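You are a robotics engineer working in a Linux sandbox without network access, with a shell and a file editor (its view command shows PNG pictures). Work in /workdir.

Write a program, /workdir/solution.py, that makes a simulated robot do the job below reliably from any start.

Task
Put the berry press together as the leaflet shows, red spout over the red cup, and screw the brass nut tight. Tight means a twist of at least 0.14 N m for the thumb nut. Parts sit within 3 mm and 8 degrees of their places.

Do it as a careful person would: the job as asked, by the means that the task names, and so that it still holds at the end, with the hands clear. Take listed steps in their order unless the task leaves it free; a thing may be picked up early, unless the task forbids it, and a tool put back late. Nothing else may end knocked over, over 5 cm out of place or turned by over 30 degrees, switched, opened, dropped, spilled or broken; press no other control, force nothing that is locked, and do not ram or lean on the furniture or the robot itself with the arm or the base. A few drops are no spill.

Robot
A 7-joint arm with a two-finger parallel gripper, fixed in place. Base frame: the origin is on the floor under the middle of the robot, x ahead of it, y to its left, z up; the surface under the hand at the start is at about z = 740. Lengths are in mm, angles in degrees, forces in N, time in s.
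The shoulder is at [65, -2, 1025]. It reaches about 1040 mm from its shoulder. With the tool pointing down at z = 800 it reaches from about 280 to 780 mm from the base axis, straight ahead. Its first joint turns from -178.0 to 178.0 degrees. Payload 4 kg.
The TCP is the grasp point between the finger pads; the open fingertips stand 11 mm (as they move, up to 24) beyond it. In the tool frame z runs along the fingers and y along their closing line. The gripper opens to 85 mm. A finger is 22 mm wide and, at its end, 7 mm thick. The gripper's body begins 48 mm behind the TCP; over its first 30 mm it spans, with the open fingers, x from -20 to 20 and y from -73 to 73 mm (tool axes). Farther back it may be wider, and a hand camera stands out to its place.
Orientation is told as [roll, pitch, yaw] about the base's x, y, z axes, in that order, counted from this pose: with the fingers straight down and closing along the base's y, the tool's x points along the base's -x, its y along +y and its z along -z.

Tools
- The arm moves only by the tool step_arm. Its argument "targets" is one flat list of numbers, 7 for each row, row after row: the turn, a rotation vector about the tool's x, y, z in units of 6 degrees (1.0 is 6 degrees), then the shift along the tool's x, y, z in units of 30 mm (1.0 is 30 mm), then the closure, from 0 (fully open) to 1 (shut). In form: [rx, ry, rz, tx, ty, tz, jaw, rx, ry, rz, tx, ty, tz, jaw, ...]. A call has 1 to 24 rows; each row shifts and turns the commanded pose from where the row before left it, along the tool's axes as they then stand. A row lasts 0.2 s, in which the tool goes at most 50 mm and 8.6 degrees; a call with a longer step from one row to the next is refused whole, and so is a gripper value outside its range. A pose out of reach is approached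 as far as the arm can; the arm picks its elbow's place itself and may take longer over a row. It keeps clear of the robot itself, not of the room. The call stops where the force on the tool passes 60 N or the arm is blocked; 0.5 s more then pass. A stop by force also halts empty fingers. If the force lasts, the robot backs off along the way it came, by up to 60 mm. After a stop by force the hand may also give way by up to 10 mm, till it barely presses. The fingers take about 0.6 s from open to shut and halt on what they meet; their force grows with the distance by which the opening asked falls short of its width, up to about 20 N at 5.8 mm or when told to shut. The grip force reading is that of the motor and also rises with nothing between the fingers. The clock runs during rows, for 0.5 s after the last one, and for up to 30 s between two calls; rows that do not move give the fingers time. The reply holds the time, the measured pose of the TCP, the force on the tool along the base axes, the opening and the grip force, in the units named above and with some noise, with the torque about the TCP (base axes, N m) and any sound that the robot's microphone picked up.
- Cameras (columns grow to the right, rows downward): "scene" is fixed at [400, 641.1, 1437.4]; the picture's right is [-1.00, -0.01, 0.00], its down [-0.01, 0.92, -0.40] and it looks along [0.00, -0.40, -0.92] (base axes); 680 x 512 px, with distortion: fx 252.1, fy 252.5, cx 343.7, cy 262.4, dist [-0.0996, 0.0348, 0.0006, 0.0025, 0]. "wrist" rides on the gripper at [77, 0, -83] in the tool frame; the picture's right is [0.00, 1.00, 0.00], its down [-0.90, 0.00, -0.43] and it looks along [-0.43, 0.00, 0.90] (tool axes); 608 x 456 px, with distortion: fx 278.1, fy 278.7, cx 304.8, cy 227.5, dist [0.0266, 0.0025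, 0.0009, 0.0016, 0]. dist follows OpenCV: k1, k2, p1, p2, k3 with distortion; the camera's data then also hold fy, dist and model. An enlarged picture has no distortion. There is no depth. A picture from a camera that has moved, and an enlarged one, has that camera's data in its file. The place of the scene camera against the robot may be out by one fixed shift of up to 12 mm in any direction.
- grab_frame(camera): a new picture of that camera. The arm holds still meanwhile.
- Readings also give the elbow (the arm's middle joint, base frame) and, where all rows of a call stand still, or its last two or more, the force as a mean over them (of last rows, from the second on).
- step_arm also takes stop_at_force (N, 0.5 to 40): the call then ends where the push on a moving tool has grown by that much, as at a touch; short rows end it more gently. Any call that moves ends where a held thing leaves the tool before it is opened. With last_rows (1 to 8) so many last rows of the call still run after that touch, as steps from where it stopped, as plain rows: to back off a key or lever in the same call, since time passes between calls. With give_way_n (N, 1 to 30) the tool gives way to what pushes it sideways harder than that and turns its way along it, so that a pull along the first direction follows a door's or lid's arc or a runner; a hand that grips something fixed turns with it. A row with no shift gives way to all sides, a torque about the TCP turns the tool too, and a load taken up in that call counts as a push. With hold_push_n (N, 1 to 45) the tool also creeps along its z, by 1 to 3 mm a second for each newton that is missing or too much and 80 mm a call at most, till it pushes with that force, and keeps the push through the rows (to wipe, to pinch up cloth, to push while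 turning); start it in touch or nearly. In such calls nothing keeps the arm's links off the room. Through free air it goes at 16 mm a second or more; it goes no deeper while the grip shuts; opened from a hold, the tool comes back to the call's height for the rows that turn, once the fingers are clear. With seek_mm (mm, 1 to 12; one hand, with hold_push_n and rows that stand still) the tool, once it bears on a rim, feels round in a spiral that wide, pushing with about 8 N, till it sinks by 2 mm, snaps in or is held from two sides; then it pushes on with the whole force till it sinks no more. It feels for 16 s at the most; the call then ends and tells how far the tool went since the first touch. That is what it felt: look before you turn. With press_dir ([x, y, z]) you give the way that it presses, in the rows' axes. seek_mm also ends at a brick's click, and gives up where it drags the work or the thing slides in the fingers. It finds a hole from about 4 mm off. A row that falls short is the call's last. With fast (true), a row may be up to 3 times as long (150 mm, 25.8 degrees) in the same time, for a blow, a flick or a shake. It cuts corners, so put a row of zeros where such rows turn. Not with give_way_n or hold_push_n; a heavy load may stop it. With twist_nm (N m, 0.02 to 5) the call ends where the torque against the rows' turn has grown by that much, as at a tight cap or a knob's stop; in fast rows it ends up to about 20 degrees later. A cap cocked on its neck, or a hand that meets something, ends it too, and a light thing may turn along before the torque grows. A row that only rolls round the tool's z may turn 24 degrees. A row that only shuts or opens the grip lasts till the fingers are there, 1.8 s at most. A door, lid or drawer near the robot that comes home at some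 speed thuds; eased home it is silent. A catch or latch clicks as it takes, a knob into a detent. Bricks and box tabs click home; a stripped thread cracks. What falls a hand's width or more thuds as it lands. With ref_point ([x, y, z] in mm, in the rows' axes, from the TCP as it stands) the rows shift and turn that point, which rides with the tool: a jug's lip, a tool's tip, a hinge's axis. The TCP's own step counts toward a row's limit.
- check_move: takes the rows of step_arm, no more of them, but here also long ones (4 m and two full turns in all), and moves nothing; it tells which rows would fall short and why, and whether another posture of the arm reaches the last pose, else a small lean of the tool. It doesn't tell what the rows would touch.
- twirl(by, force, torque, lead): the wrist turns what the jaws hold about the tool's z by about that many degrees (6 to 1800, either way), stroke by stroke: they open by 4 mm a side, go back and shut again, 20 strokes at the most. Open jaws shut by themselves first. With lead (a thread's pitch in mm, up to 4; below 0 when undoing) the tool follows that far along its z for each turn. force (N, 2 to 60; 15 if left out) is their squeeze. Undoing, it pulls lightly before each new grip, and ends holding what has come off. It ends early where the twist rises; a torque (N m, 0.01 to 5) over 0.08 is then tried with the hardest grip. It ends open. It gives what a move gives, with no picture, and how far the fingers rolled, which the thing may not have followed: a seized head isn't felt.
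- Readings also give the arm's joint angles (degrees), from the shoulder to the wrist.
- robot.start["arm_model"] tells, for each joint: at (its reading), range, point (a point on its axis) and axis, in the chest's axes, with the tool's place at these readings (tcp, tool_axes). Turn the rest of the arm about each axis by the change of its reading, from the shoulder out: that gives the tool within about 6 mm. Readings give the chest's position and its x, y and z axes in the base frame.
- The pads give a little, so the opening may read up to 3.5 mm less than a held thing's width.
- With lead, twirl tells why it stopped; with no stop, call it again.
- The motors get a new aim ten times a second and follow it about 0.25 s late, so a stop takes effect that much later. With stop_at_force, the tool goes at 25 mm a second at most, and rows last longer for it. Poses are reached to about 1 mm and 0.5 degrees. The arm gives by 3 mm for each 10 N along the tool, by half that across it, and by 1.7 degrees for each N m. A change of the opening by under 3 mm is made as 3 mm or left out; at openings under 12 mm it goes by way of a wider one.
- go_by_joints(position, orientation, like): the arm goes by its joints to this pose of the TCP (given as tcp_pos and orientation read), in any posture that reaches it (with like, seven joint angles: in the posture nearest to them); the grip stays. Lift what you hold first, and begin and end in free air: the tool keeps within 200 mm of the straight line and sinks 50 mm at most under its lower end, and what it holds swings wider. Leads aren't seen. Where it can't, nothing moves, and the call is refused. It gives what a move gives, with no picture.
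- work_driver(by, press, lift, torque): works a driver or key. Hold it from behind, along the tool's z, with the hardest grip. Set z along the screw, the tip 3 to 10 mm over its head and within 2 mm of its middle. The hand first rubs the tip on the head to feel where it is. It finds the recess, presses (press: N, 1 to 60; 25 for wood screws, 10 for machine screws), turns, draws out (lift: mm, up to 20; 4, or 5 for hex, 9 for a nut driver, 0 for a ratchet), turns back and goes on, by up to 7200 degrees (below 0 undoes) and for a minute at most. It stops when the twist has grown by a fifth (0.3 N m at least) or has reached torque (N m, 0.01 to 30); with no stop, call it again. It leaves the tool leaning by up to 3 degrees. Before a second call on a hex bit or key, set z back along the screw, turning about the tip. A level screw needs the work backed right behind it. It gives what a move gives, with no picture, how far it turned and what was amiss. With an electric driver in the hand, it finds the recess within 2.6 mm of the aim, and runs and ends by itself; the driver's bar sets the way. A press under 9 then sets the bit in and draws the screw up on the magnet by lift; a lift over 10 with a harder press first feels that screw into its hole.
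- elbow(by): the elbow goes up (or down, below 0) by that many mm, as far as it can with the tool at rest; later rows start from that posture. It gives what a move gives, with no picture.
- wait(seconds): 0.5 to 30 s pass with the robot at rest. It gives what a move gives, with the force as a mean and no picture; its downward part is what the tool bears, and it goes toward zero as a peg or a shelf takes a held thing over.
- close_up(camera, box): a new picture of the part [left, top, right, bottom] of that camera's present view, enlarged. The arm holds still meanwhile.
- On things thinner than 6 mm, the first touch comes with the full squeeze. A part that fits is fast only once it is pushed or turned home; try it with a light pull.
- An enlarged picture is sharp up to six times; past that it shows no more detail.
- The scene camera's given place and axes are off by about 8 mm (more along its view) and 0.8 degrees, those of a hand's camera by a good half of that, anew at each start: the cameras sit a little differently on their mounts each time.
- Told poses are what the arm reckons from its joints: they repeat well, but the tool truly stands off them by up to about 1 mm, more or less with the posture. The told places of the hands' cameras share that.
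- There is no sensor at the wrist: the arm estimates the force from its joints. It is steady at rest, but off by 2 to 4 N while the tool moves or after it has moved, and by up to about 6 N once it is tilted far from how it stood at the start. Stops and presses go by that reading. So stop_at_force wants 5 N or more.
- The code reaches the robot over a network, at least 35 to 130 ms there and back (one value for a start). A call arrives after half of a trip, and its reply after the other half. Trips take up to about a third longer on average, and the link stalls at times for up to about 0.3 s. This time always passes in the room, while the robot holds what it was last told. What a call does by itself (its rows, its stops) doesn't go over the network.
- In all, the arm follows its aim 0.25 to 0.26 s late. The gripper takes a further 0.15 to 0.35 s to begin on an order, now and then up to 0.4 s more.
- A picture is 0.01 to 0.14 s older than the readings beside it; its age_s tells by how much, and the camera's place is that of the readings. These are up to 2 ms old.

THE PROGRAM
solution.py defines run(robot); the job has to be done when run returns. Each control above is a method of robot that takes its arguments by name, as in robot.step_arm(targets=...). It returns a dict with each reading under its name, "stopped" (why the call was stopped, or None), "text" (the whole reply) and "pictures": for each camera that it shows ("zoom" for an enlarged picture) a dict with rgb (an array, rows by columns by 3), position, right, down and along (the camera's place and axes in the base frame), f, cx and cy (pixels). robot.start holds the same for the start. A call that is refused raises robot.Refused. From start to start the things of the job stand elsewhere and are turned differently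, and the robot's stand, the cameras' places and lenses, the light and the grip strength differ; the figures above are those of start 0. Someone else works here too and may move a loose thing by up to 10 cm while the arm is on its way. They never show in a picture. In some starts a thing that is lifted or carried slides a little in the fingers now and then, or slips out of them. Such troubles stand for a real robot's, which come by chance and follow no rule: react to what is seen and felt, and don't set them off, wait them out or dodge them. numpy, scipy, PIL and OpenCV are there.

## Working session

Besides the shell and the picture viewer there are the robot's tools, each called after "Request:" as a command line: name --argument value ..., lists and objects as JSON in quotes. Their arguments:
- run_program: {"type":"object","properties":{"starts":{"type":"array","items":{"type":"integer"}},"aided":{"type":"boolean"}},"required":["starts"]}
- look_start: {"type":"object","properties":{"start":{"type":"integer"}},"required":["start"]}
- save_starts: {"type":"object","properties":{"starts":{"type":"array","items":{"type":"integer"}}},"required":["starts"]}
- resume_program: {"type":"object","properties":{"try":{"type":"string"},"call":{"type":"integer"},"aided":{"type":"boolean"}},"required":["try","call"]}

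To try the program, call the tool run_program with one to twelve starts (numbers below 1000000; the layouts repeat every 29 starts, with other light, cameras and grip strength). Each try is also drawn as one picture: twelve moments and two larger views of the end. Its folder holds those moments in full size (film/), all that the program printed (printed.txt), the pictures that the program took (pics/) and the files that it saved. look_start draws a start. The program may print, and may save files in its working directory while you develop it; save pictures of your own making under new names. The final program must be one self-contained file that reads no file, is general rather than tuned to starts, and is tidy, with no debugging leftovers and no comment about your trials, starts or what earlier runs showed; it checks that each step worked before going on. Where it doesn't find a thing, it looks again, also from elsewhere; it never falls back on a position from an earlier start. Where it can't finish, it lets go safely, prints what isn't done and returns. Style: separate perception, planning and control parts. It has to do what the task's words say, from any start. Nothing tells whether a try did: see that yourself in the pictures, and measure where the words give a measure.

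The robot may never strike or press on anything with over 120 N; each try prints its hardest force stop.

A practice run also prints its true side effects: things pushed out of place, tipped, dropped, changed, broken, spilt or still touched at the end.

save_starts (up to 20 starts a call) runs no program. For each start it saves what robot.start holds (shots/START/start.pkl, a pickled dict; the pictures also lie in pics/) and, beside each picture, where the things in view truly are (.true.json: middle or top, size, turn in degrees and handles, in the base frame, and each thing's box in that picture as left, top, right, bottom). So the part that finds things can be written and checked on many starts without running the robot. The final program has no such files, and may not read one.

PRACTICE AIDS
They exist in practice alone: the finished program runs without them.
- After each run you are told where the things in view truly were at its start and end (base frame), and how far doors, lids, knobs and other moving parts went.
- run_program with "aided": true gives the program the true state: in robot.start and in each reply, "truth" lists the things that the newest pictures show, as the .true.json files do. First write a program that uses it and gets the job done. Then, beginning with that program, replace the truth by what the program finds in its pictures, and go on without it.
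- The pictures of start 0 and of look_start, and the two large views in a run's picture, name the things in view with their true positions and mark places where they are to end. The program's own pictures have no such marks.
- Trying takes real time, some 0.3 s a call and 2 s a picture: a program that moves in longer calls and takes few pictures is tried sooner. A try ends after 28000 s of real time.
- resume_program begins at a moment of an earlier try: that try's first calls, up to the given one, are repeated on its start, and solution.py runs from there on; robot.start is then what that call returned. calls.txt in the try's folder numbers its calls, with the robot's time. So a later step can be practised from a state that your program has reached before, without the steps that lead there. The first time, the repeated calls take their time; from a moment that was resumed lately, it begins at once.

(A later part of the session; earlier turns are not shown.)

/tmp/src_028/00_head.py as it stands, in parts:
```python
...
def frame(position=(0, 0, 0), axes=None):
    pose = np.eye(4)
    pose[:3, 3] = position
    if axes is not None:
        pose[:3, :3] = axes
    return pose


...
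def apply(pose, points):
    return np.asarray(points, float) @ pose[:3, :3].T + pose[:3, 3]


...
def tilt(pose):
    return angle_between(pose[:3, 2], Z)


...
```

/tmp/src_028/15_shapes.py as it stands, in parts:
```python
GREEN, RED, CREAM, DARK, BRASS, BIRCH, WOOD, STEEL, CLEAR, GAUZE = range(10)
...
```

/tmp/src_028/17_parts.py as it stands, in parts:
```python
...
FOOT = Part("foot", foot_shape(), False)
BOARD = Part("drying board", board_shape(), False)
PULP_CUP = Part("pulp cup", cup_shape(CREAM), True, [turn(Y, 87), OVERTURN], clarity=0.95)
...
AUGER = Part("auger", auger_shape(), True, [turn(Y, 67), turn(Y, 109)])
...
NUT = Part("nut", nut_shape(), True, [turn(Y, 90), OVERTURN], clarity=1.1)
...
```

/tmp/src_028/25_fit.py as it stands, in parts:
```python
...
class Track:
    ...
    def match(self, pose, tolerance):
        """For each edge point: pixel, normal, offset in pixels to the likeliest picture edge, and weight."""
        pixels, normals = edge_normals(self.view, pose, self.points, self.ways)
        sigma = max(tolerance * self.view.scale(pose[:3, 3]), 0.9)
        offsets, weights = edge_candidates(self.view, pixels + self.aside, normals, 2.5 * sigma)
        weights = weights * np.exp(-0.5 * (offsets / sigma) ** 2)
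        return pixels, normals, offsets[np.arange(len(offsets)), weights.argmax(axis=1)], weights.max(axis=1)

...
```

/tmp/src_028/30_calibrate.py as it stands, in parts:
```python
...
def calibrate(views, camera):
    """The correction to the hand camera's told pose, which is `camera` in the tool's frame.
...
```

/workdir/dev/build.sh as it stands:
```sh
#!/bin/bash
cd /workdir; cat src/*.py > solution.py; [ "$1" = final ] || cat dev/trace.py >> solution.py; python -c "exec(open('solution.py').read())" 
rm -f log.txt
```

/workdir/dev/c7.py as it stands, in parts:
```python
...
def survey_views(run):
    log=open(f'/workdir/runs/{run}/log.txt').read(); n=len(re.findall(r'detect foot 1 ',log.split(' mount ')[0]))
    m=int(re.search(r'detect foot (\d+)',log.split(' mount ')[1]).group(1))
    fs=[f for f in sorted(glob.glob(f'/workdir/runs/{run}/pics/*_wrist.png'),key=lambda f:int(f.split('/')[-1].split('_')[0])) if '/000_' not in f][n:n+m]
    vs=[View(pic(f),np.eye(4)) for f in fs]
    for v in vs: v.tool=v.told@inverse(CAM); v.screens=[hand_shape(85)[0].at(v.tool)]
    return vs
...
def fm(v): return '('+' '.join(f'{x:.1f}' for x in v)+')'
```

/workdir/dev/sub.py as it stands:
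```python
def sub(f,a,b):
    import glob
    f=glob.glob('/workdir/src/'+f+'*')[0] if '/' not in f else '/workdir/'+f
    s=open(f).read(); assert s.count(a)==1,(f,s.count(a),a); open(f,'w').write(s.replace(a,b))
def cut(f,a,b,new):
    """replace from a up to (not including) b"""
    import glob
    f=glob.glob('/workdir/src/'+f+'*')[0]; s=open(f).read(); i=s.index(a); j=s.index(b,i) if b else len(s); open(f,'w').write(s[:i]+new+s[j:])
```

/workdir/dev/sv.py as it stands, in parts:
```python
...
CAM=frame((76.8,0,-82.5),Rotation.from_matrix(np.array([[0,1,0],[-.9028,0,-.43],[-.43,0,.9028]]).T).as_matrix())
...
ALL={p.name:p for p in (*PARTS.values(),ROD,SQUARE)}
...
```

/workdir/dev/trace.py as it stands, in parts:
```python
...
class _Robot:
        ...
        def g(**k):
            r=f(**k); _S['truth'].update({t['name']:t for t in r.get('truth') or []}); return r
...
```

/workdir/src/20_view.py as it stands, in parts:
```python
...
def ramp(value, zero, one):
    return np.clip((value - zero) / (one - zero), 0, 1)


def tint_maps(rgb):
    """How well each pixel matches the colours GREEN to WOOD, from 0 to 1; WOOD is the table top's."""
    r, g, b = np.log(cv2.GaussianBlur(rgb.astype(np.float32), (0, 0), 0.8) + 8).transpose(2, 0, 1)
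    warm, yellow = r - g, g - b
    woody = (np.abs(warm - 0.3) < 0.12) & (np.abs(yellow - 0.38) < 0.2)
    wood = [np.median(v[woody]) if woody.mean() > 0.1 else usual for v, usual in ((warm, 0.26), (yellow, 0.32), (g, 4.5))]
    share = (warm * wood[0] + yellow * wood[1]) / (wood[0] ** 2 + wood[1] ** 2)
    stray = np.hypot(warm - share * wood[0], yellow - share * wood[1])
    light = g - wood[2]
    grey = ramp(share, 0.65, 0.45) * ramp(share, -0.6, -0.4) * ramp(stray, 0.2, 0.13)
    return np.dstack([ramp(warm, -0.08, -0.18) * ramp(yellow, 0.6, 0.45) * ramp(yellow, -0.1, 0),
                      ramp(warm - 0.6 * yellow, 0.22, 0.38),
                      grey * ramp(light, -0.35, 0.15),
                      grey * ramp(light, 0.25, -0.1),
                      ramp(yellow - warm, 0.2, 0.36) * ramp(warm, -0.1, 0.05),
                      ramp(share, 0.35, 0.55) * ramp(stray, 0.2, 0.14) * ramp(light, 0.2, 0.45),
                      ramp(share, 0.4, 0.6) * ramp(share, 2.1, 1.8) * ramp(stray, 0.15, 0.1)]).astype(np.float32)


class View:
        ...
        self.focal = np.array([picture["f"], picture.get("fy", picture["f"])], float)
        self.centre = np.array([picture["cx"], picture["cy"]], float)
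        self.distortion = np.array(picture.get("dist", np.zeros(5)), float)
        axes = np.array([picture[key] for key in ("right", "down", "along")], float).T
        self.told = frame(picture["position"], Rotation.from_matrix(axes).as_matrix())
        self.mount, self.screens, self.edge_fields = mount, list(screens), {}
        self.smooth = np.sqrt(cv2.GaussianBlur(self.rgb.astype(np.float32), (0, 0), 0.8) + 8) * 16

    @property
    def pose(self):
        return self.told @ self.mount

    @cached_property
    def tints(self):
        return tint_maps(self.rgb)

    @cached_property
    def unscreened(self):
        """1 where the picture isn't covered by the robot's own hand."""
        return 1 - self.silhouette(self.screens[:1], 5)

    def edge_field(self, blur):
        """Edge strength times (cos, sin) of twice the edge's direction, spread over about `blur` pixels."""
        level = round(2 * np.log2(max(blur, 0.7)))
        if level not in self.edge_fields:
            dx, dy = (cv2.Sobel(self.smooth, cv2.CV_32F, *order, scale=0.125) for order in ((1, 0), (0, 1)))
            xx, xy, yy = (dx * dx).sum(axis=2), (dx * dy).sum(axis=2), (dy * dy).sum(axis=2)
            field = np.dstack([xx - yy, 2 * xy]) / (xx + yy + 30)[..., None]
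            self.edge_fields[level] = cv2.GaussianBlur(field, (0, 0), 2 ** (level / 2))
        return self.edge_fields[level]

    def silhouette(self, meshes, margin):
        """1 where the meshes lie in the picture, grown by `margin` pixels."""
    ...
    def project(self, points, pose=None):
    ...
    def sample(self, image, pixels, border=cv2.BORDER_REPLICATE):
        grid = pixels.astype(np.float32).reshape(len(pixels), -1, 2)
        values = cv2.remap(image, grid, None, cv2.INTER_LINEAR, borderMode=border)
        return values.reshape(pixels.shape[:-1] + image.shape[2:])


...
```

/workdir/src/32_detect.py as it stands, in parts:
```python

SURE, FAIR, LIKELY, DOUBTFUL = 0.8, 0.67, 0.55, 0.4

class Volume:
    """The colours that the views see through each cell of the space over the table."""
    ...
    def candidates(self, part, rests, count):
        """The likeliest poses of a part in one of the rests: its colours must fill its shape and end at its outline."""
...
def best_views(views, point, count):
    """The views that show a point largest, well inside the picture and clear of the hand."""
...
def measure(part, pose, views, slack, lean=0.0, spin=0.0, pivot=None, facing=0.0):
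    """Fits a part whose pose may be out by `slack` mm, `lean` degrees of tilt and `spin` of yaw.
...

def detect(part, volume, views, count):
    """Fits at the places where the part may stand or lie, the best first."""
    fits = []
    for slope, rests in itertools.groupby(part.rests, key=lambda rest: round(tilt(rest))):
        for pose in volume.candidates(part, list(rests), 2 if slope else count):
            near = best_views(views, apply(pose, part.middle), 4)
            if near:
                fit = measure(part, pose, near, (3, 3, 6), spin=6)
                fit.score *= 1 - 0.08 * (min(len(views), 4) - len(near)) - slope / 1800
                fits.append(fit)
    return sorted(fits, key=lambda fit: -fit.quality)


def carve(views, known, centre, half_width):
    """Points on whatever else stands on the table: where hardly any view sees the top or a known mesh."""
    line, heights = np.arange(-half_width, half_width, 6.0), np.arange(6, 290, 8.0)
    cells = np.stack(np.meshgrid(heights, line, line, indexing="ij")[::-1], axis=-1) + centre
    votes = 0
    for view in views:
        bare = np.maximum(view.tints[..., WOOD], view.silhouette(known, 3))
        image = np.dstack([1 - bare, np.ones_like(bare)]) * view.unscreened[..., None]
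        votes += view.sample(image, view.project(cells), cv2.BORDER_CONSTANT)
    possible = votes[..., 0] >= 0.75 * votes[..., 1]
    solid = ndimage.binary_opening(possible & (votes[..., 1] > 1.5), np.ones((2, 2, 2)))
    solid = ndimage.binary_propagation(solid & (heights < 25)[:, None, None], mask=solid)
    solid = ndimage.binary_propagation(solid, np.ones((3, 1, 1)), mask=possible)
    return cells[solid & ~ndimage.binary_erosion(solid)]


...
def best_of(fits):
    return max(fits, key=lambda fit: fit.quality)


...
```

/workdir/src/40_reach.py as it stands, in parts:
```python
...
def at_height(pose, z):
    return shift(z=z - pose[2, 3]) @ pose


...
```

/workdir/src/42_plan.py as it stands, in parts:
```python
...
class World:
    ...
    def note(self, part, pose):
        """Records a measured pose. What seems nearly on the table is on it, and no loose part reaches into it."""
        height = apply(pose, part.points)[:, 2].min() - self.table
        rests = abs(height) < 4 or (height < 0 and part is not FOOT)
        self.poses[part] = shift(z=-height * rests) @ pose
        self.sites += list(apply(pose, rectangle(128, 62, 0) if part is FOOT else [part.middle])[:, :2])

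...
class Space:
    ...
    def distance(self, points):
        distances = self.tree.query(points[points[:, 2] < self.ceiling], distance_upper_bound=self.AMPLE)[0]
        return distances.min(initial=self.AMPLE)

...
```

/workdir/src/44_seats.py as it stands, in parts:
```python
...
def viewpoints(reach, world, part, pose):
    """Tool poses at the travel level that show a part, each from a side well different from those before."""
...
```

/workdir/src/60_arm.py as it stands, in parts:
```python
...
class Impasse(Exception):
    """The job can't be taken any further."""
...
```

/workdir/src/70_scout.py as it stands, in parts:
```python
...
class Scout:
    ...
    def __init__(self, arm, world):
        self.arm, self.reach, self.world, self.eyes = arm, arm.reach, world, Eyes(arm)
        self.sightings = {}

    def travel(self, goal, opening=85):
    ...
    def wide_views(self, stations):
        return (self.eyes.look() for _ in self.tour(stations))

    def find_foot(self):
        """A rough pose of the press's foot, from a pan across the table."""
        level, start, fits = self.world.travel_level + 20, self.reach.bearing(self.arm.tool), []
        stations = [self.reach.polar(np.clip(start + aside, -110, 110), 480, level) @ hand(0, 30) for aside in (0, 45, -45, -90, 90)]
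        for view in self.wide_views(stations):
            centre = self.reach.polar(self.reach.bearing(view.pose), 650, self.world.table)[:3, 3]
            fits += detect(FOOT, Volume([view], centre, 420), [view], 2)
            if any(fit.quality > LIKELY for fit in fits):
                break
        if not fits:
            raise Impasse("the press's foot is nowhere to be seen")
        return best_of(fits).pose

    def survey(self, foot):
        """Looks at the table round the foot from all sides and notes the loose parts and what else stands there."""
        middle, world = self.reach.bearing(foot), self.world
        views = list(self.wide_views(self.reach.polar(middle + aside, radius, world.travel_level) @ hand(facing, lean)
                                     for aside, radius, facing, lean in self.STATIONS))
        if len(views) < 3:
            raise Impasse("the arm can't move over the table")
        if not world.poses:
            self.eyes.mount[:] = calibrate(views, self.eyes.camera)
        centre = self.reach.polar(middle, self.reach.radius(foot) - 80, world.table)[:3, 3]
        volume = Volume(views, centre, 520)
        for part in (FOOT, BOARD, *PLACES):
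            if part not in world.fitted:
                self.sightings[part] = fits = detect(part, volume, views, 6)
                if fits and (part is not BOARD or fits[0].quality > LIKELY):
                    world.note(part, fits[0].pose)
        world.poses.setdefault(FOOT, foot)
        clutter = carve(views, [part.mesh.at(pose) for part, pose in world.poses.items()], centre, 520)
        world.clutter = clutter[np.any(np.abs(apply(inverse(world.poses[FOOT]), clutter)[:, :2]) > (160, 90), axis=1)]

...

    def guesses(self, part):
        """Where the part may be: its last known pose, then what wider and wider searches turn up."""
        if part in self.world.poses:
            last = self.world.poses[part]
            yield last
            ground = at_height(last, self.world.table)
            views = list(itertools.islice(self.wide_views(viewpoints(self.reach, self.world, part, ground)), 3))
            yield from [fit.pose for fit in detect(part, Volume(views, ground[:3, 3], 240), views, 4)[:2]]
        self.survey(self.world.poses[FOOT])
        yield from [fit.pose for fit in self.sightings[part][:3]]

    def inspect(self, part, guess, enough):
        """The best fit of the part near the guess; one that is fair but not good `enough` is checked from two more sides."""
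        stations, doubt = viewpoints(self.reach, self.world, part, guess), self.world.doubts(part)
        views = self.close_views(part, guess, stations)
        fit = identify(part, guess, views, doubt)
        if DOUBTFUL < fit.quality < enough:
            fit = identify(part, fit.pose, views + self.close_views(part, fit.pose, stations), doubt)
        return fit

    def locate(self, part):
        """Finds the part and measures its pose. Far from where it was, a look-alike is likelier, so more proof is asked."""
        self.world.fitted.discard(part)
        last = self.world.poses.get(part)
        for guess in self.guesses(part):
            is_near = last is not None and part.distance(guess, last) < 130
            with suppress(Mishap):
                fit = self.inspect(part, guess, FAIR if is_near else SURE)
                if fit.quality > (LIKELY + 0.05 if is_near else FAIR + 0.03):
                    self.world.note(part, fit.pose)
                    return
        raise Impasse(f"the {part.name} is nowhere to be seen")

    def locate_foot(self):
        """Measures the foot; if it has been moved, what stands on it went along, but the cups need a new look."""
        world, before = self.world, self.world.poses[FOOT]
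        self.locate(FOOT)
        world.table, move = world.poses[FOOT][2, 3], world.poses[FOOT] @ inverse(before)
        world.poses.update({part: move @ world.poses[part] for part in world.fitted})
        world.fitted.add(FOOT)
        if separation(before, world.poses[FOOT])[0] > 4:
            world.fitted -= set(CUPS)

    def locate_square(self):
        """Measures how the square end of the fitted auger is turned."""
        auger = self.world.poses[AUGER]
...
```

```bash
cd /workdir; cat src/30_calibrate.py; cat > /tmp/e.py <<'E'
exec(open('/workdir/dev/sub.py').read())
sub('20','ramp(stray, 0.15, 0.1)]).astype(np.float32)','ramp(stray, 0.15, 0.1)]).astype(np.float16)')
sub('20','cv2.GaussianBlur(field, (0, 0), 2 ** (level / 2))','cv2.GaussianBlur(field, (0, 0), 2 ** (level / 2)).astype(np.float16)')
sub('20','values = cv2.remap(image, grid,','values = cv2.remap(np.asarray(image, np.float32), grid,')
sub('32','''    votes = 0
    for view in views:
        bare = np.maximum(view.tints[..., WOOD], view.silhouette(known, 3))
        image = np.dstack([1 - bare, np.ones_like(bare)]) * view.unscreened[..., None]
        votes += view.sample(image, view.project(cells), cv2.BORDER_CONSTANT)
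''','''    votes = np.zeros((*cells.shape[:-1], 2), np.float32)
    for view in views:
        bare = np.maximum(view.tints[..., WOOD], view.silhouette(known, 3))
        image = np.dstack([1 - bare, np.ones_like(bare)]) * view.unscreened[..., None]
        for layer, tally in zip(cells, votes):
            tally += view.sample(image, view.project(layer), cv2.BORDER_CONSTANT)
''')
E
python /tmp/e.py; OMP_NUM_THREADS=1 python dev/mem.py | tr '\n' ';'
```

```text
def ray_gaps(mount, first, second, rays, other_rays):
    """By how many pixels' worth pairs of rays miss each other, and whether they meet at a fair range."""
    a, b = first.told @ mount, second.told @ mount
    rays, other_rays, baseline = rays @ a[:3, :3].T, other_rays @ b[:3, :3].T, (b - a)[:3, 3]
    normals = np.cross(rays, other_rays)
    spread = np.linalg.norm(normals, axis=1) + 1e-9
    ranges = np.array([np.sum(np.cross(baseline, r) * normals, axis=1) / spread ** 2 for r in (rays, other_rays)])
    gaps = normals @ baseline / spread / (0.4 + 0.0008 * np.linalg.norm(ranges, axis=0))
    return gaps, (spread > 0.05) & np.all((ranges > 150) & (ranges < 1200), axis=0)


def matched_rays(views):
    """For each pair of views, the rays to the features that both show."""
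    detector, features = cv2.SIFT_create(1500, contrastThreshold=0.015), []
    for view in views:
        spots, looks = detector.detectAndCompute(cv2.cvtColor(view.rgb, cv2.COLOR_RGB2GRAY), None)
        features.append((view, view.rays(np.array([spot.pt for spot in spots]) - 0.25), looks))
    for (first, rays, looks), (second, other_rays, other_looks) in itertools.combinations(features, 2):
        matches = np.array([(best.queryIdx, best.trainIdx) for best, next_best in
                            cv2.BFMatcher().knnMatch(looks, other_looks, k=2)
                            if best.distance < 0.75 * next_best.distance], int).reshape(-1, 2)
        rays, other_rays = rays[matches[:, 0]], other_rays[matches[:, 1]]
        gaps, fair = ray_gaps(np.eye(4), first, second, rays, other_rays)
        fair &= np.abs(gaps) < 25
        yield first, second, rays[fair], other_rays[fair]


def calibrate(views, camera):
    """The correction to the hand camera's told pose, which is `camera` in the tool's frame.

    The open finger pads give its shift, and the features that the views share give its turn about them."""
    def mount_for(rotation):
        return inverse(camera) @ twist(np.r_[0, 0, 0, rotation]) @ shifted

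    def misfit(rotation):
        return np.concatenate([ray_gaps(mount_for(rotation), *pair)[0] for pair in pairs] + [rotation / 0.6])

    pairs, own_views, mount = list(matched_rays(views)), [copy(view) for view in views], np.eye(4)
    for slack in (4, 1):
        for view in own_views:
            view.told, view.mount, view.screens = camera, mount, []
        pads = fit_pose(pads_shape(), np.eye(4), own_views, np.eye(4), np.array([slack, slack, slack, 0, 0, 0]))
        shifted, rotation = inverse(pads.pose) @ camera @ mount, np.zeros(3)
        for tolerance in (5, 2, 1, 0.5):
            rotation = least_squares(misfit, rotation, loss="cauchy", f_scale=tolerance).x
        mount = mount_for(rotation)
    return mount
libs now 90 peak 90 ;module now 98 peak 99 1s;calibrate now 220 peak 248 5s;volume now 286 peak 308 6s;foot now 288 peak 311 10s;drying board now 288 peak 311 12s;pulp cup now 296 peak 311 15s;juice cup now 297 peak 311 19s;bowl now 288 peak 311 36s;sieve now 293 peak 311 43s;auger now 293 peak 311 47s;hopper now 293 peak 312 55s;crank now 293 peak 312 61s;nut now 293 peak 312 63s;[6, 6, 6, 6, 6, 6, 6, 6];carve now 302 peak 343 63s;plan now 303 peak 343 65s;plan now 303 peak 343 68s;
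```

```bash
cd /workdir; cat > dev/d1.py <<'E'
exec(open('/workdir/dev/c7.py').read())
run=sys.argv[1]; views=survey_views(run); m=calibrate(views,CAM)
for v in views: v.mount=m
log=open(f'/workdir/runs/{run}/log.txt').read(); g=re.search(r"detect foot \d+ \['[\d.]+\((-?\d+) (-?\d+)",log.split(' mount ')[1]); c=np.array([float(g[1]),float(g[2]),740]); c[:2]*=1-80/np.linalg.norm(c[:2])
vol=Volume(views,c,520); p=ALL[sys.argv[2]]; true=np.array([float(x) for x in sys.argv[3:5]]+[740])
for q in vol.candidates(p,p.rests[:1],12): print(q[:2,3].round(),end=' ')
near=best_views(views,true+Z*p.middle[2],4); f=measure(p,frame(true),near,(3,3,6),spin=6); print('\ntrue',f.score,f.colour,f.pose[:3,3])
ims=[]
for v in near:
    u=v.project((true+Z*p.middle[2])[None])[0].astype(int); pad=lambda a:cv2.resize(cv2.copyMakeBorder(a,70,70,70,70,0)[u[1]:u[1]+140,u[0]:u[0]+140],None,fx=2.2,fy=2.2)
    ims.append(np.vstack([pad(v.rgb[...,::-1]),pad((v.tints[...,[CREAM,BIRCH,DARK]].astype(float)*255).astype(np.uint8))]))
cv2.imwrite('/tmp/g.jpg',np.hstack(ims))
E
OMP_NUM_THREADS=1 python dev/d1.py 030_start96 "pulp cup" 174 435; grep -h "detect pulp cup 8" runs/02[589]_*/log.txt runs/030*/log.txt | cut -d"[" -f3 | cut -c1-40 | sort | head -14 | tr '\n' ' '
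```

```text
[  4. 830.] [-60. 910.] [356. 242.] [420.  98.] [604. -74.] [764. 434.] [-132.  418.] [444.  98.] [348.  22.] [176. 438.] [508. 330.] [520. 358.] 
true 0.9019780725271793 0.8519366383552551 [175.25135858 435.78070343 742.06725361]
'0.57(5 802)', '0.50(4 831)', '0.48(4 83 '0.74(173 382)', '0.56(144 760)', '0.50( '0.74(339 331)', '0.43(165 833)', '0.40( '0.75(284 460)', '0.53(180 795)', '0.49( '0.76(251 441)', '0.52(137 803)', '0.49( '0.77(447 385)', '0.49(146 900)', '0.45( '0.78(218 318)', '0.55(109 797)', '0.51( '0.80(228 595)', '0.52(217 831)', '0.46( '0.81(200 461)', '0.55(145 830)', '0.55( '0.82(134 539)', '0.64(134 539)', '0.51( '0.82(203 480)', '0.51(46 1010)', '0.50( '0.82(203 481)', '0.51(46 1010)', '0.50( '0.82(305 378)', '0.60(305 378)', '0.54( '0.82(447 386)', '0.66(447 389)', '0.42( 
```

View /tmp/g.jpg

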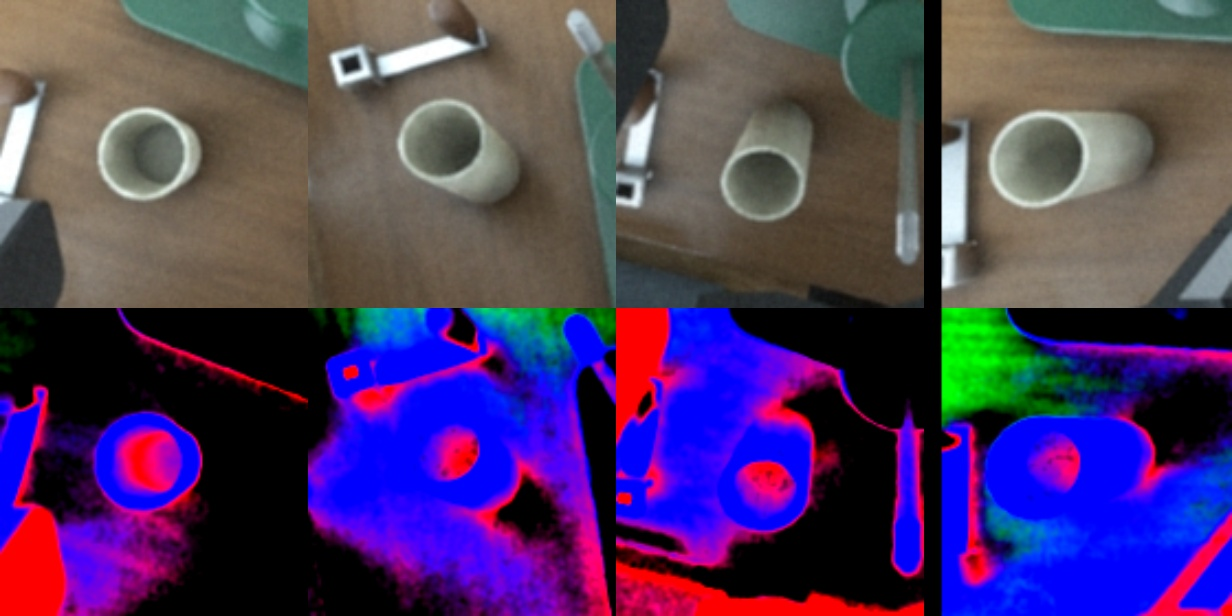

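```bash
cd /workdir; cat > dev/st.py <<'E'
import re,glob,sys,numpy as np
S={}
for f in [f for p in sys.argv[1:] for f in glob.glob(f'/workdir/runs/{p}*/log.txt')]:
    seen=set()
    for l in open(f).read().split(' mount ')[-1].split('\n'):
        g=re.match(r"\[\d+\] detect (.*?) (\d+) \[(.*)\]",l)
        if not g or g[1] in seen or int(g[2])<5: continue
        seen.add(g[1]); c=[(float(a),int(b),int(c)) for a,b,c in re.findall(r"([\d.]+)\((-?\d+) (-?\d+)",g[3])]
        other=[q for q,x,y in c[1:] if np.hypot(x-c[0][1],y-c[0][2])>60]
        S.setdefault(g[1],[]).append((c[0][0],max(other,default=0),f.split('/')[-2]))
for k,v in S.items():
    v.sort(); print(f'{k:13}',len(v),'low',[f'{a:.2f}/{b:.2f} {r[1:3]}_{r[9:]}' for a,b,r in v[:3]],'median',v[len(v)//2][0],'wrong max',max(b for a,b,r in v))
E
python dev/st.py 025 027 028 029 030
```

```text
foot          38 low ['0.71/0.23 28_21', '0.71/0.24 25_33', '0.73/0.22 25_6'] median 0.8 wrong max 0.31
drying board  38 low ['0.39/0.36 28_22', '0.51/0.00 30_96', '0.62/0.00 30_87'] median 0.82 wrong max 0.49
pulp cup      38 low ['0.57/0.00 30_96', '0.74/0.43 28_22', '0.74/0.56 28_21'] median 0.85 wrong max 0.67
juice cup     37 low ['0.68/0.00 30_90', '0.69/0.47 25_2', '0.72/0.00 25_32'] median 0.8 wrong max 0.5
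bowl          30 low ['0.71/0.00 25_6', '0.72/0.00 25_35', '0.72/0.29 25_12'] median 0.78 wrong max 0.38
sieve         30 low ['0.71/0.00 28_21', '0.73/0.00 28_18', '0.77/0.00 25_14'] median 0.87 wrong max 0
auger         30 low ['0.53/0.50 28_18', '0.56/0.43 28_21', '0.59/0.53 25_13'] median 0.72 wrong max 0.55
hopper        30 low ['0.74/0.32 28_21', '0.75/0.20 25_35', '0.76/0.20 25_6'] median 0.8 wrong max 0.36
crank         30 low ['0.73/0.46 25_14', '0.79/0.30 28_16', '0.79/0.32 25_2'] median 0.83 wrong max 0.57
nut           30 low ['0.51/0.00 28_21', '0.53/0.00 30_90', '0.56/0.00 25_32'] median 0.78 wrong max 0
```

```bash
cd /workdir; cat > /tmp/e.py <<'E'
exec(open('/workdir/dev/sub.py').read())
cut('32','def detect(','def carve(','''def detect(part, volume, views):
    """Fits at the distinct places where the part may stand or lie, the best first.

    Glare can make a true place look unlikely, so less likely ones are tried until a fit is good."""
    queues = {slope: volume.candidates(part, list(rests), 8 if slope else 24)
              for slope, rests in itertools.groupby(part.rests, key=lambda rest: round(tilt(rest)))}
    fits, distinct = [], []
    for batch in range(4):
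        for slope, queue in queues.items():
            size = 2 if slope else 6
            for pose in queue[batch * size:(batch + 1) * size]:
                near = best_views(views, apply(pose, part.middle), 4)
                if near:
                    fit = measure(part, pose, near, (3, 3, 6), spin=6)
                    fits.append(replace(fit, score=fit.score * (1 - 0.08 * (min(len(views), 4) - len(near)) - slope / 1800)))
        if fits and best_of(fits).quality > GOOD:
            break
    for fit in sorted(fits, key=lambda fit: -fit.quality):
        if all(part.distance(fit.pose, other.pose) > 25 for other in distinct):
            distinct.append(fit)
    return distinct


''')
sub('32','SURE, FAIR, LIKELY, DOUBTFUL = 0.8, 0.67, 0.55, 0.4','SURE, GOOD, FAIR, PASSABLE, LIKELY, DOUBTFUL = 0.8, 0.7, 0.67, 0.6, 0.55, 0.4')
sub('70','Volume([view], centre, 420), [view], 2)','Volume([view], centre, 420), [view])')
sub('70','detect(part, volume, views, 6)','detect(part, volume, views)')
sub('70','''        self.sightings = {}
''','''        self.sightings, self.confirmed = {}, set()
''')
cut('70','    def guesses(','    def inspect(','''    def guesses(self, part):
        """Where the part may be: its last known pose, then what wider and wider searches turn up."""
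        if part in self.world.poses:
            last = self.world.poses[part]
            yield last
            ground = at_height(last, self.world.table)
            views = list(itertools.islice(self.wide_views(viewpoints(self.reach, self.world, part, ground)), 3))
            yield from [fit.pose for fit in detect(part, Volume(views, ground[:3, 3], 240), views)[:2] if fit.quality > 0.3]
        self.survey(self.world.poses[FOOT])
        yield from [fit.pose for fit in self.sightings[part][:4]]

''')
cut('70','    def locate(self','    def locate_foot(','''    def locate(self, part):
        """Finds the part and measures its pose.

        Away from where it was last measured, a look-alike is likelier, so more proof is asked; but a part
        that hasn't been touched yet must be on the table, and then the best of the passable fits is taken."""
        world, fits = self.world, []
        world.fitted.discard(part)
        last = world.poses[part] if part in self.confirmed else None
        for guess in self.guesses(part):
            is_near = last is not None and part.distance(guess, last) < 130
            with suppress(Mishap):
                fit = self.inspect(part, guess, FAIR if is_near else SURE)
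                if fit.quality > (PASSABLE if is_near else GOOD):
                    break
                fits.append(fit)
        else:
            if last is not None or not fits or best_of(fits).quality < PASSABLE:
                raise Impasse(f"the {part.name} is nowhere to be seen")
            fit = best_of(fits)
        if part not in world.poses or part.distance(fit.pose, world.poses[part]) > 25:
            world.clear(apply(fit.pose, part.points))
        world.note(part, fit.pose)
        self.confirmed.add(part)

''')
sub('42','''    @property
    def travel_level(self):''','''    def clear(self, points):
        """Forgets the clutter over and under the points of a thing that has become known."""
        self.clutter = self.clutter[cKDTree(points[:, :2]).query(self.clutter[:, :2])[0] > 8]

    @property
    def travel_level(self):''')
E
python /tmp/e.py; cat > /tmp/t.py <<'E'
exec(open('/workdir/dev/c7.py').read())
for run,parts in (('030_start96',(PULP_CUP,AUGER,BOARD,NUT)),('028_start18',(AUGER,)),('028_start21',(AUGER,NUT))):
    views=survey_views(run); m=calibrate(views,CAM)
    for v in views: v.mount=m
    log=open(f'/workdir/runs/{run}/log.txt').read(); g=re.search(r"detect foot \d+ \['[\d.]+\((-?\d+) (-?\d+)",log.split(' mount ')[1]); c=np.array([float(g[1]),float(g[2]),740]); c[:2]*=1-80/np.linalg.norm(c[:2])
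    vol=Volume(views,c,520)
    for p in parts:
        t=time.time(); print(run,p.name,[f'{f.quality:.2f}{fm(f.pose[:2,3])}{tilt(f.pose):.0f}' for f in detect(p,vol,views)[:4]],round(time.time()-t))
E
OMP_NUM_THREADS=1 python /tmp/t.py; grep -h "inspect" runs/028*/log.txt runs/030*/log.txt | python -c "
import sys,re
S={}
for l in sys.stdin:
    g=re.search(r'inspect (.*?) s([\d.]+) c([\d.]+)',l); S.setdefault(g[1],[]).append(round(float(g[2])*float(g[3])**.25,2))
for k,v in S.items(): print(k,sorted(v)[:6])"
```

```text
030_start96 pulp cup ['0.87(175.3 435.8)0', '0.57(4.8 801.2)87', '0.46(-35.1 928.9)87', '0.42(358.0 241.9)0'] 4
030_start96 auger ['0.68(358.5 243.2)0', '0.47(172.1 434.6)0', '0.39(371.8 220.4)109', '0.38(493.4 557.4)0'] 11
030_start96 drying board ['0.51(374.2 228.3)0', '0.47(404.1 -28.9)0', '0.32(374.3 192.2)0', '0.32(644.7 53.8)0'] 5
030_start96 nut ['0.81(462.3 226.9)0', '0.39(-153.0 811.5)0', '0.32(-245.9 842.1)90', '0.31(-142.9 793.9)0'] 1
028_start18 auger ['0.52(466.7 115.9)0', '0.50(284.4 462.8)0', '0.38(459.8 136.9)109', '0.37(487.9 99.5)109'] 10
028_start21 auger ['0.56(493.2 71.4)0', '0.40(175.0 383.5)0', '0.35(518.3 94.8)109', '0.31(483.0 96.9)109'] 10
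028_start21 nut ['0.52(614.0 134.2)0', '0.32(-11.7 738.8)0', '0.27(-107.3 767.4)90', '0.23(-33.1 876.6)90'] 4
foot [0.71, 0.75, 0.76, 0.77, 0.77, 0.78]
pulp cup [0.78, 0.79, 0.8, 0.81, 0.83, 0.83]
juice cup [0.14, 0.88, 0.92, 0.93, 0.95, 0.95]
bowl [0.13, 0.84, 0.87, 0.89, 0.91, 0.91]
sieve [0.83, 0.83, 0.85, 0.86, 0.86, 0.86]
auger [0.67, 0.68, 0.7, 0.71, 0.72, 0.72]
hopper [0.89, 0.9, 0.9, 0.9, 0.9, 0.9]
crank [0.77, 0.8, 0.81, 0.81, 0.82, 0.82]
nut [0.76, 0.78, 0.78, 0.78, 0.79, 0.79]
```

```bash
cd /workdir; cat > /tmp/e.py <<'E'
exec(open('/workdir/dev/sub.py').read())
sub('70','''                self.sightings[part] = fits = detect(part, volume, views)
                if fits and (part is not BOARD or fits[0].quality > LIKELY):
                    world.note(part, fits[0].pose)
''','''                self.sightings[part] = fits = detect(part, volume, views)
                best, rival = ([fit.quality for fit in fits] + [0, 0])[:2]
                if best > (LIKELY if part is BOARD else 0):
                    world.note(part, fits[0].pose)
                self.confirmed = self.confirmed | {part} if best > max(rival + 0.15, LIKELY) else self.confirmed - {part}
''')
sub('70','''        Away from where it was last measured, a look-alike is likelier, so more proof is asked; but a part
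        that hasn't been touched yet must be on the table, and then the best of the passable fits is taken."""''','''        Away from a confirmed place a look-alike is likelier, so more proof is asked; but a part that has
        no such place yet must be on the table, and then the best of the passable fits is taken."""''')
E
python /tmp/e.py; dev/build.sh
```

```text
(no output)
```

Request:
run_program --starts '[87,88,89,91,92,93,96,98]' --aided true

```text
start 87: the program ran to its end; ended at 1106 s after 514 calls; force stops 0; side effects: none; picture: runs/031_start87/film.png
truly, at the start (base frame, mm): berry press foot middle [456.0, 532.0, 854.0], turned -40.0 degrees; pulp cup middle [252.0, 440.0, 769.0], turned -169.0 degrees; juice cup middle [422.0, 171.0, 769.0], turned -15.0 degrees; press bowl middle [239.0, 788.0, 773.0], turned 43.0 degrees; cone sieve middle [134.0, 593.0, 774.0], turned -71.0 degrees; auger middle [483.0, 274.0, 806.0], turned -42.0 degrees; hopper middle [627.0, 327.0, 755.0], turned -90.0 degrees; berry press crank middle [365.0, 348.0, 762.0], turned -113.0 degrees; thumb nut middle [581.0, 184.0, 749.0], turned 152.0 degrees; green hood middle [57.0, 750.0, 765.0], turned -45.0 degrees
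truly, at the end (base frame, mm): berry press foot middle [456.0, 532.0, 854.0], turned -40.0 degrees; pulp cup middle [386.0, 591.0, 785.0], turned -164.0 degrees; juice cup middle [525.0, 475.0, 785.0], turned -7.0 degrees; press bowl middle [455.0, 533.0, 857.0], turned -40.0 degrees; cone sieve middle [456.0, 533.0, 874.0], turned 174.0 degrees; auger middle [456.0, 533.0, 898.0], turned -68.0 degrees; hopper middle [456.0, 532.0, 916.0], turned -53.0 degrees; berry press crank middle [473.0, 493.0, 957.0], turned -68.0 degrees; thumb nut middle [456.0, 532.0, 964.0], turned -171.0 degrees; drying board middle [500.0, 260.0, 763.0], turned -42.0 degrees; leaflet middle [601.0, 673.0, 873.0], turned -44.0 degrees
truly, parts that move: egg box lid turns from 0 (shut) to 150 (open) degrees: -0 at the start, -0 to -0 on the way, -0 at the end
The press is put together and its nut is tight.
['it is no longer where it was'] 158

start 88: the program ran to its end; ended at 957 s after 474 calls; force stops 0; side effects: none; picture: runs/031_start88/film.png
truly, at the start (base frame, mm): berry press foot middle [477.0, 535.0, 854.0], turned -44.0 degrees; pulp cup middle [232.0, 539.0, 769.0], turned -141.0 degrees; juice cup middle [380.0, 417.0, 769.0], turned 91.0 degrees; press bowl middle [278.0, 785.0, 773.0], turned 53.0 degrees; cone sieve middle [167.0, 621.0, 774.0], turned 80.0 degrees; auger middle [480.0, 163.0, 794.0], turned 48.0 degrees; hopper middle [655.0, 371.0, 755.0], turned -143.0 degrees; berry press crank middle [313.0, 484.0, 762.0], turned 61.0 degrees; thumb nut middle [584.0, 300.0, 749.0], turned 130.0 degrees; drying board middle [520.0, 220.0, 763.0], turned -19.0 degrees
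truly, at the end (base frame, mm): berry press foot middle [477.0, 535.0, 854.0], turned -44.0 degrees; pulp cup middle [414.0, 598.0, 785.0], turned 115.0 degrees; juice cup middle [543.0, 473.0, 785.0], turned 61.0 degrees; press bowl middle [476.0, 536.0, 857.0], turned -45.0 degrees; cone sieve middle [478.0, 535.0, 874.0], turned -26.0 degrees; auger middle [477.0, 535.0, 898.0], turned 122.0 degrees; hopper middle [477.0, 535.0, 916.0], turned -113.0 degrees; berry press crank middle [514.0, 558.0, 957.0], turned 32.0 degrees; thumb nut middle [477.0, 535.0, 964.0], turned 146.0 degrees; leaflet middle [623.0, 685.0, 873.0], turned -48.0 degrees; drying board middle [520.0, 220.0, 763.0], turned -19.0 degrees
truly, parts that move: egg box lid turns from 0 (shut) to 150 (open) degrees: -0 at the start, -0 to -0 on the way, -0 at the end
The press is put together and its nut is tight.
None 132

start 89: the program ran to its end; ended at 951 s after 469 calls; force stops 0; side effects: none; picture: runs/031_start89/film.png
truly, at the start (base frame, mm): berry press foot middle [399.0, 472.0, 854.0], turned -47.0 degrees; pulp cup middle [306.0, 378.0, 769.0], turned -9.0 degrees; juice cup middle [405.0, 145.0, 769.0], turned -123.0 degrees; press bowl middle [216.0, 647.0, 773.0], turned 135.0 degrees; cone sieve middle [102.0, 519.0, 774.0], turned -33.0 degrees; auger middle [375.0, 291.0, 794.0], turned -170.0 degrees; hopper middle [573.0, 337.0, 755.0], turned -118.0 degrees; berry press crank middle [206.0, 365.0, 762.0], turned -36.0 degrees; thumb nut middle [624.0, 224.0, 749.0], turned 54.0 degrees; drying board middle [479.0, 192.0, 763.0], turned -45.0 degrees; leaflet middle [549.0, 634.0, 873.0], turned -47.0 degrees
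truly, at the end (base frame, mm): berry press foot middle [399.0, 472.0, 854.0], turned -47.0 degrees; pulp cup middle [338.0, 538.0, 785.0], turned 4.0 degrees; juice cup middle [459.0, 406.0, 785.0], turned -126.0 degrees; press bowl middle [398.0, 472.0, 857.0], turned -48.0 degrees; cone sieve middle [399.0, 471.0, 874.0], turned -35.0 degrees; auger middle [399.0, 472.0, 898.0], turned 156.0 degrees; hopper middle [398.0, 471.0, 916.0], turned -103.0 degrees; berry press crank middle [381.0, 432.0, 957.0], turned -114.0 degrees; thumb nut middle [399.0, 472.0, 964.0], turned 98.0 degrees; leaflet middle [549.0, 634.0, 873.0], turned -47.0 degrees; drying board middle [479.0, 192.0, 763.0], turned -45.0 degrees
truly, parts that move: egg box lid turns from 0 (shut) to 150 (open) degrees: -0 at the start, -0 to -0 on the way, -0 at the end
The press is put together and its nut is tight.
None 126

start 91: the program ran to its end; ended at 1003 s after 485 calls; force stops 0; side effects: none; picture: runs/031_start91/film.png
truly, at the start (base frame, mm): berry press foot middle [746.0, 202.0, 854.0], turned -85.0 degrees; pulp cup middle [538.0, 359.0, 769.0], turned 171.0 degrees; juice cup middle [575.0, 81.0, 769.0], turned 68.0 degrees; press bowl middle [744.0, 470.0, 773.0], turned -118.0 degrees; cone sieve middle [548.0, 473.0, 774.0], turned -107.0 degrees; auger middle [497.0, -34.0, 794.0], turned 140.0 degrees; hopper middle [745.0, -36.0, 755.0], turned -149.0 degrees; berry press crank middle [603.0, 181.0, 762.0], turned -28.0 degrees; thumb nut middle [534.0, -114.0, 753.0], turned -109.0 degrees; drying board middle [575.0, -53.0, 763.0], turned -90.0 degrees; egg box lid middle [471.0, -370.0, 814.0], turned to -0.0 degrees (shut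 0.0, open 150.0); egg box middle [470.0, -370.0, 773.0], turned 100.0 degrees
truly, at the end (base frame, mm): berry press foot middle [746.0, 202.0, 854.0], turned -85.0 degrees; pulp cup middle [739.0, 292.0, 785.0], turned 145.0 degrees; juice cup middle [754.0, 113.0, 785.0], turned 43.0 degrees; press bowl middle [746.0, 203.0, 857.0], turned -85.0 degrees; cone sieve middle [747.0, 202.0, 874.0], turned 169.0 degrees; auger middle [746.0, 202.0, 898.0], turned 112.0 degrees; hopper middle [747.0, 202.0, 916.0], turned -144.0 degrees; berry press crank middle [786.0, 218.0, 957.0], turned 22.0 degrees; thumb nut middle [746.0, 202.0, 964.0], turned 58.0 degrees; leaflet middle [941.0, 184.0, 873.0], turned -90.0 degrees; drying board middle [575.0, -53.0, 763.0], turned -90.0 degrees
truly, parts that move: egg box lid turns from 0 (shut) to 150 (open) degrees: -0 at the start, -0 to -0 on the way, -0 at the end
The press is put together and its nut is tight.
None 134

start 92: the program ran to its end; ended at 2009 s after 1326 calls; force stops 0; side effects: none; picture: runs/031_start92/film.png
truly, at the start (base frame, mm): berry press foot middle [341.0, 600.0, 854.0], turned -47.0 degrees; pulp cup middle [255.0, 504.0, 769.0], turned -27.0 degrees; juice cup middle [418.0, 239.0, 769.0], turned 107.0 degrees; press bowl middle [153.0, 774.0, 773.0], turned -22.0 degrees; cone sieve middle [124.0, 553.0, 774.0], turned -46.0 degrees; auger middle [209.0, 414.0, 794.0], turned -56.0 degrees; hopper middle [581.0, 452.0, 755.0], turned -54.0 degrees; berry press crank middle [324.0, 375.0, 762.0], turned -135.0 degrees; thumb nut middle [485.0, 366.0, 761.0], turned 84.0 degrees; drying board middle [473.0, 336.0, 763.0], turned -53.0 degrees
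truly, at the end (base frame, mm): berry press foot middle [341.0, 600.0, 854.0], turned -47.0 degrees; pulp cup middle [279.0, 665.0, 785.0], turned 46.0 degrees; juice cup middle [401.0, 533.0, 785.0], turned 101.0 degrees; press bowl middle [230.0, 511.0, 773.0], turned -61.0 degrees; cone sieve middle [124.0, 553.0, 774.0], turned -46.0 degrees; auger middle [209.0, 414.0, 794.0], turned -56.0 degrees; hopper middle [581.0, 452.0, 755.0], turned -54.0 degrees; berry press crank middle [324.0, 375.0, 762.0], turned -135.0 degrees; thumb nut middle [485.0, 366.0, 761.0], turned 84.0 degrees; drying board middle [473.0, 336.0, 763.0], turned -53.0 degrees
truly, parts that move: egg box lid turns from 0 (shut) to 150 (open) degrees: -0 at the start, -0 to -0 on the way, -0 at the end
Not done: the bowl could not be fitted: it catches on the way into its place. Still to fit: bowl, sieve, auger, hopper, crank, nut; the nut is not known to be tight.
['it catches on the way into its place', 'it catches on the way into its place', 'it catches on the way into its place', 'it catches on the way into its place', 'it catches on the way into its place', 'it catches on the way into its place', 'it catches on the way into its place', 'it catches on the way into its place', 'it catches on the way into its place', 'it catches on the way into its place', 'it catches on the way into its place', 'it catches on the way into its place', 'it catches on the way into its place', 'it catches on the way into its place'] 350

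start 93: the program ran to its end; ended at 1124 s after 518 calls; force stops 0; side effects: none; picture: runs/031_start93/film.png
truly, at the start (base frame, mm): berry press foot middle [504.0, 438.0, 854.0], turned -56.0 degrees; pulp cup middle [388.0, 617.0, 769.0], turned 55.0 degrees; juice cup middle [431.0, 301.0, 769.0], turned 63.0 degrees; press bowl middle [293.0, 762.0, 773.0], turned -145.0 degrees; cone sieve middle [188.0, 560.0, 774.0], turned 61.0 degrees; auger middle [413.0, 245.0, 772.0], turned -132.0 degrees; hopper middle [666.0, 287.0, 755.0], turned 148.0 degrees; berry press crank middle [297.0, 407.0, 762.0], turned 44.0 degrees; thumb nut middle [530.0, 141.0, 752.0], turned 57.0 degrees; drying board middle [516.0, 206.0, 763.0], turned -75.0 degrees
truly, at the end (base frame, mm): berry press foot middle [504.0, 438.0, 854.0], turned -56.0 degrees; pulp cup middle [455.0, 514.0, 785.0], turned -12.0 degrees; juice cup middle [554.0, 364.0, 785.0], turned 37.0 degrees; press bowl middle [504.0, 440.0, 857.0], turned -57.0 degrees; cone sieve middle [505.0, 438.0, 874.0], turned -44.0 degrees; auger middle [504.0, 439.0, 898.0], turned 8.0 degrees; hopper middle [505.0, 439.0, 916.0], turned -178.0 degrees; berry press crank middle [547.0, 445.0, 957.0], turned 8.0 degrees; thumb nut middle [504.0, 438.0, 964.0], turned 9.0 degrees; leaflet middle [661.0, 587.0, 873.0], turned -50.0 degrees; drying board middle [516.0, 206.0, 763.0], turned -75.0 degrees
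truly, parts that move: egg box lid turns from 0 (shut) to 150 (open) degrees: -0 at the start, -0 to -0 on the way, -0 at the end
The press is put together and its nut is tight.
['it is no longer where it was'] 163

start 96: the program ran to its end; ended at 1429 s after 571 calls; force stops 0; side effects: none; picture: runs/031_start96/film.png
truly, at the start (base frame, mm): berry press foot middle [314.0, 489.0, 854.0], turned 131.0 degrees; pulp cup middle [174.0, 435.0, 769.0], turned -174.0 degrees; juice cup middle [284.0, 319.0, 769.0], turned 11.0 degrees; press bowl middle [162.0, 670.0, 773.0], turned 39.0 degrees; cone sieve middle [-9.0, 670.0, 774.0], turned 136.0 degrees; auger middle [358.0, 243.0, 806.0], turned -45.0 degrees; hopper middle [482.0, 355.0, 755.0], turned 127.0 degrees; berry press crank middle [80.0, 485.0, 762.0], turned 49.0 degrees; thumb nut middle [462.0, 227.0, 749.0], turned 80.0 degrees; drying board middle [373.0, 228.0, 763.0], turned -45.0 degrees; egg box lid middle [524.0, -70.0, 814.0], turned to -0.0 degrees (shut 0.0, open 150.0); egg box middle [523.0, -71.0, 773.0], turned 145.0 degrees
truly, at the end (base frame, mm): berry press foot middle [314.0, 489.0, 854.0], turned 131.0 degrees; pulp cup middle [374.0, 422.0, 785.0], turned 153.0 degrees; juice cup middle [256.0, 556.0, 785.0], turned -157.0 degrees; press bowl middle [316.0, 488.0, 857.0], turned 132.0 degrees; cone sieve middle [315.0, 489.0, 874.0], turned 26.0 degrees; auger middle [314.0, 489.0, 898.0], turned -81.0 degrees; hopper middle [315.0, 489.0, 916.0], turned 139.0 degrees; berry press crank middle [307.0, 531.0, 957.0], turned 99.0 degrees; thumb nut middle [314.0, 489.0, 964.0], turned 151.0 degrees; leaflet middle [457.0, 679.0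, 873.0], turned -46.0 degrees; drying board middle [373.0, 228.0, 763.0], turned -45.0 degrees
truly, parts that move: egg box lid turns from 0 (shut) to 150 (open) degrees: -0 at the start, -0 to -0 on the way, -0 at the end
The press is put together and its nut is tight.
None 435

start 98: the program ran to its end; ended at 1041 s after 509 calls; force stops 0; side effects: none; picture: runs/031_start98/film.png
truly, at the start (base frame, mm): berry press foot middle [448.0, 603.0, 854.0], turned -43.0 degrees; pulp cup middle [447.0, 385.0, 769.0], turned -24.0 degrees; juice cup middle [287.0, 402.0, 769.0], turned 145.0 degrees; press bowl middle [222.0, 729.0, 773.0], turned -40.0 degrees; cone sieve middle [218.0, 553.0, 774.0], turned 12.0 degrees; auger middle [474.0, 219.0, 794.0], turned -109.0 degrees; hopper middle [613.0, 393.0, 755.0], turned 150.0 degrees; berry press crank middle [340.0, 482.0, 762.0], turned 111.0 degrees; thumb nut middle [361.0, 315.0, 749.0], turned 22.0 degrees
truly, at the end (base frame, mm): berry press foot middle [448.0, 603.0, 854.0], turned -43.0 degrees; pulp cup middle [383.0, 664.0, 785.0], turned -92.0 degrees; juice cup middle [515.0, 542.0, 785.0], turned 99.0 degrees; press bowl middle [448.0, 604.0, 857.0], turned -43.0 degrees; cone sieve middle [449.0, 604.0, 874.0], turned -16.0 degrees; auger middle [448.0, 603.0, 898.0], turned -12.0 degrees; hopper middle [449.0, 604.0, 916.0], turned -178.0 degrees; berry press crank middle [457.0, 646.0, 957.0], turned 78.0 degrees; thumb nut middle [448.0, 603.0, 964.0], turned -55.0 degrees; leaflet middle [596.0, 732.0, 873.0], turned -45.0 degrees; drying board middle [515.0, 298.0, 763.0], turned -45.0 degrees
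truly, parts that move: egg box lid turns from 0 (shut) to 150 (open) degrees: -0 at the start, -0 to -0 on the way, -0 at the end
The press is put together and its nut is tight.
['the arm stopped short: stopped in row 9:'] 134
```

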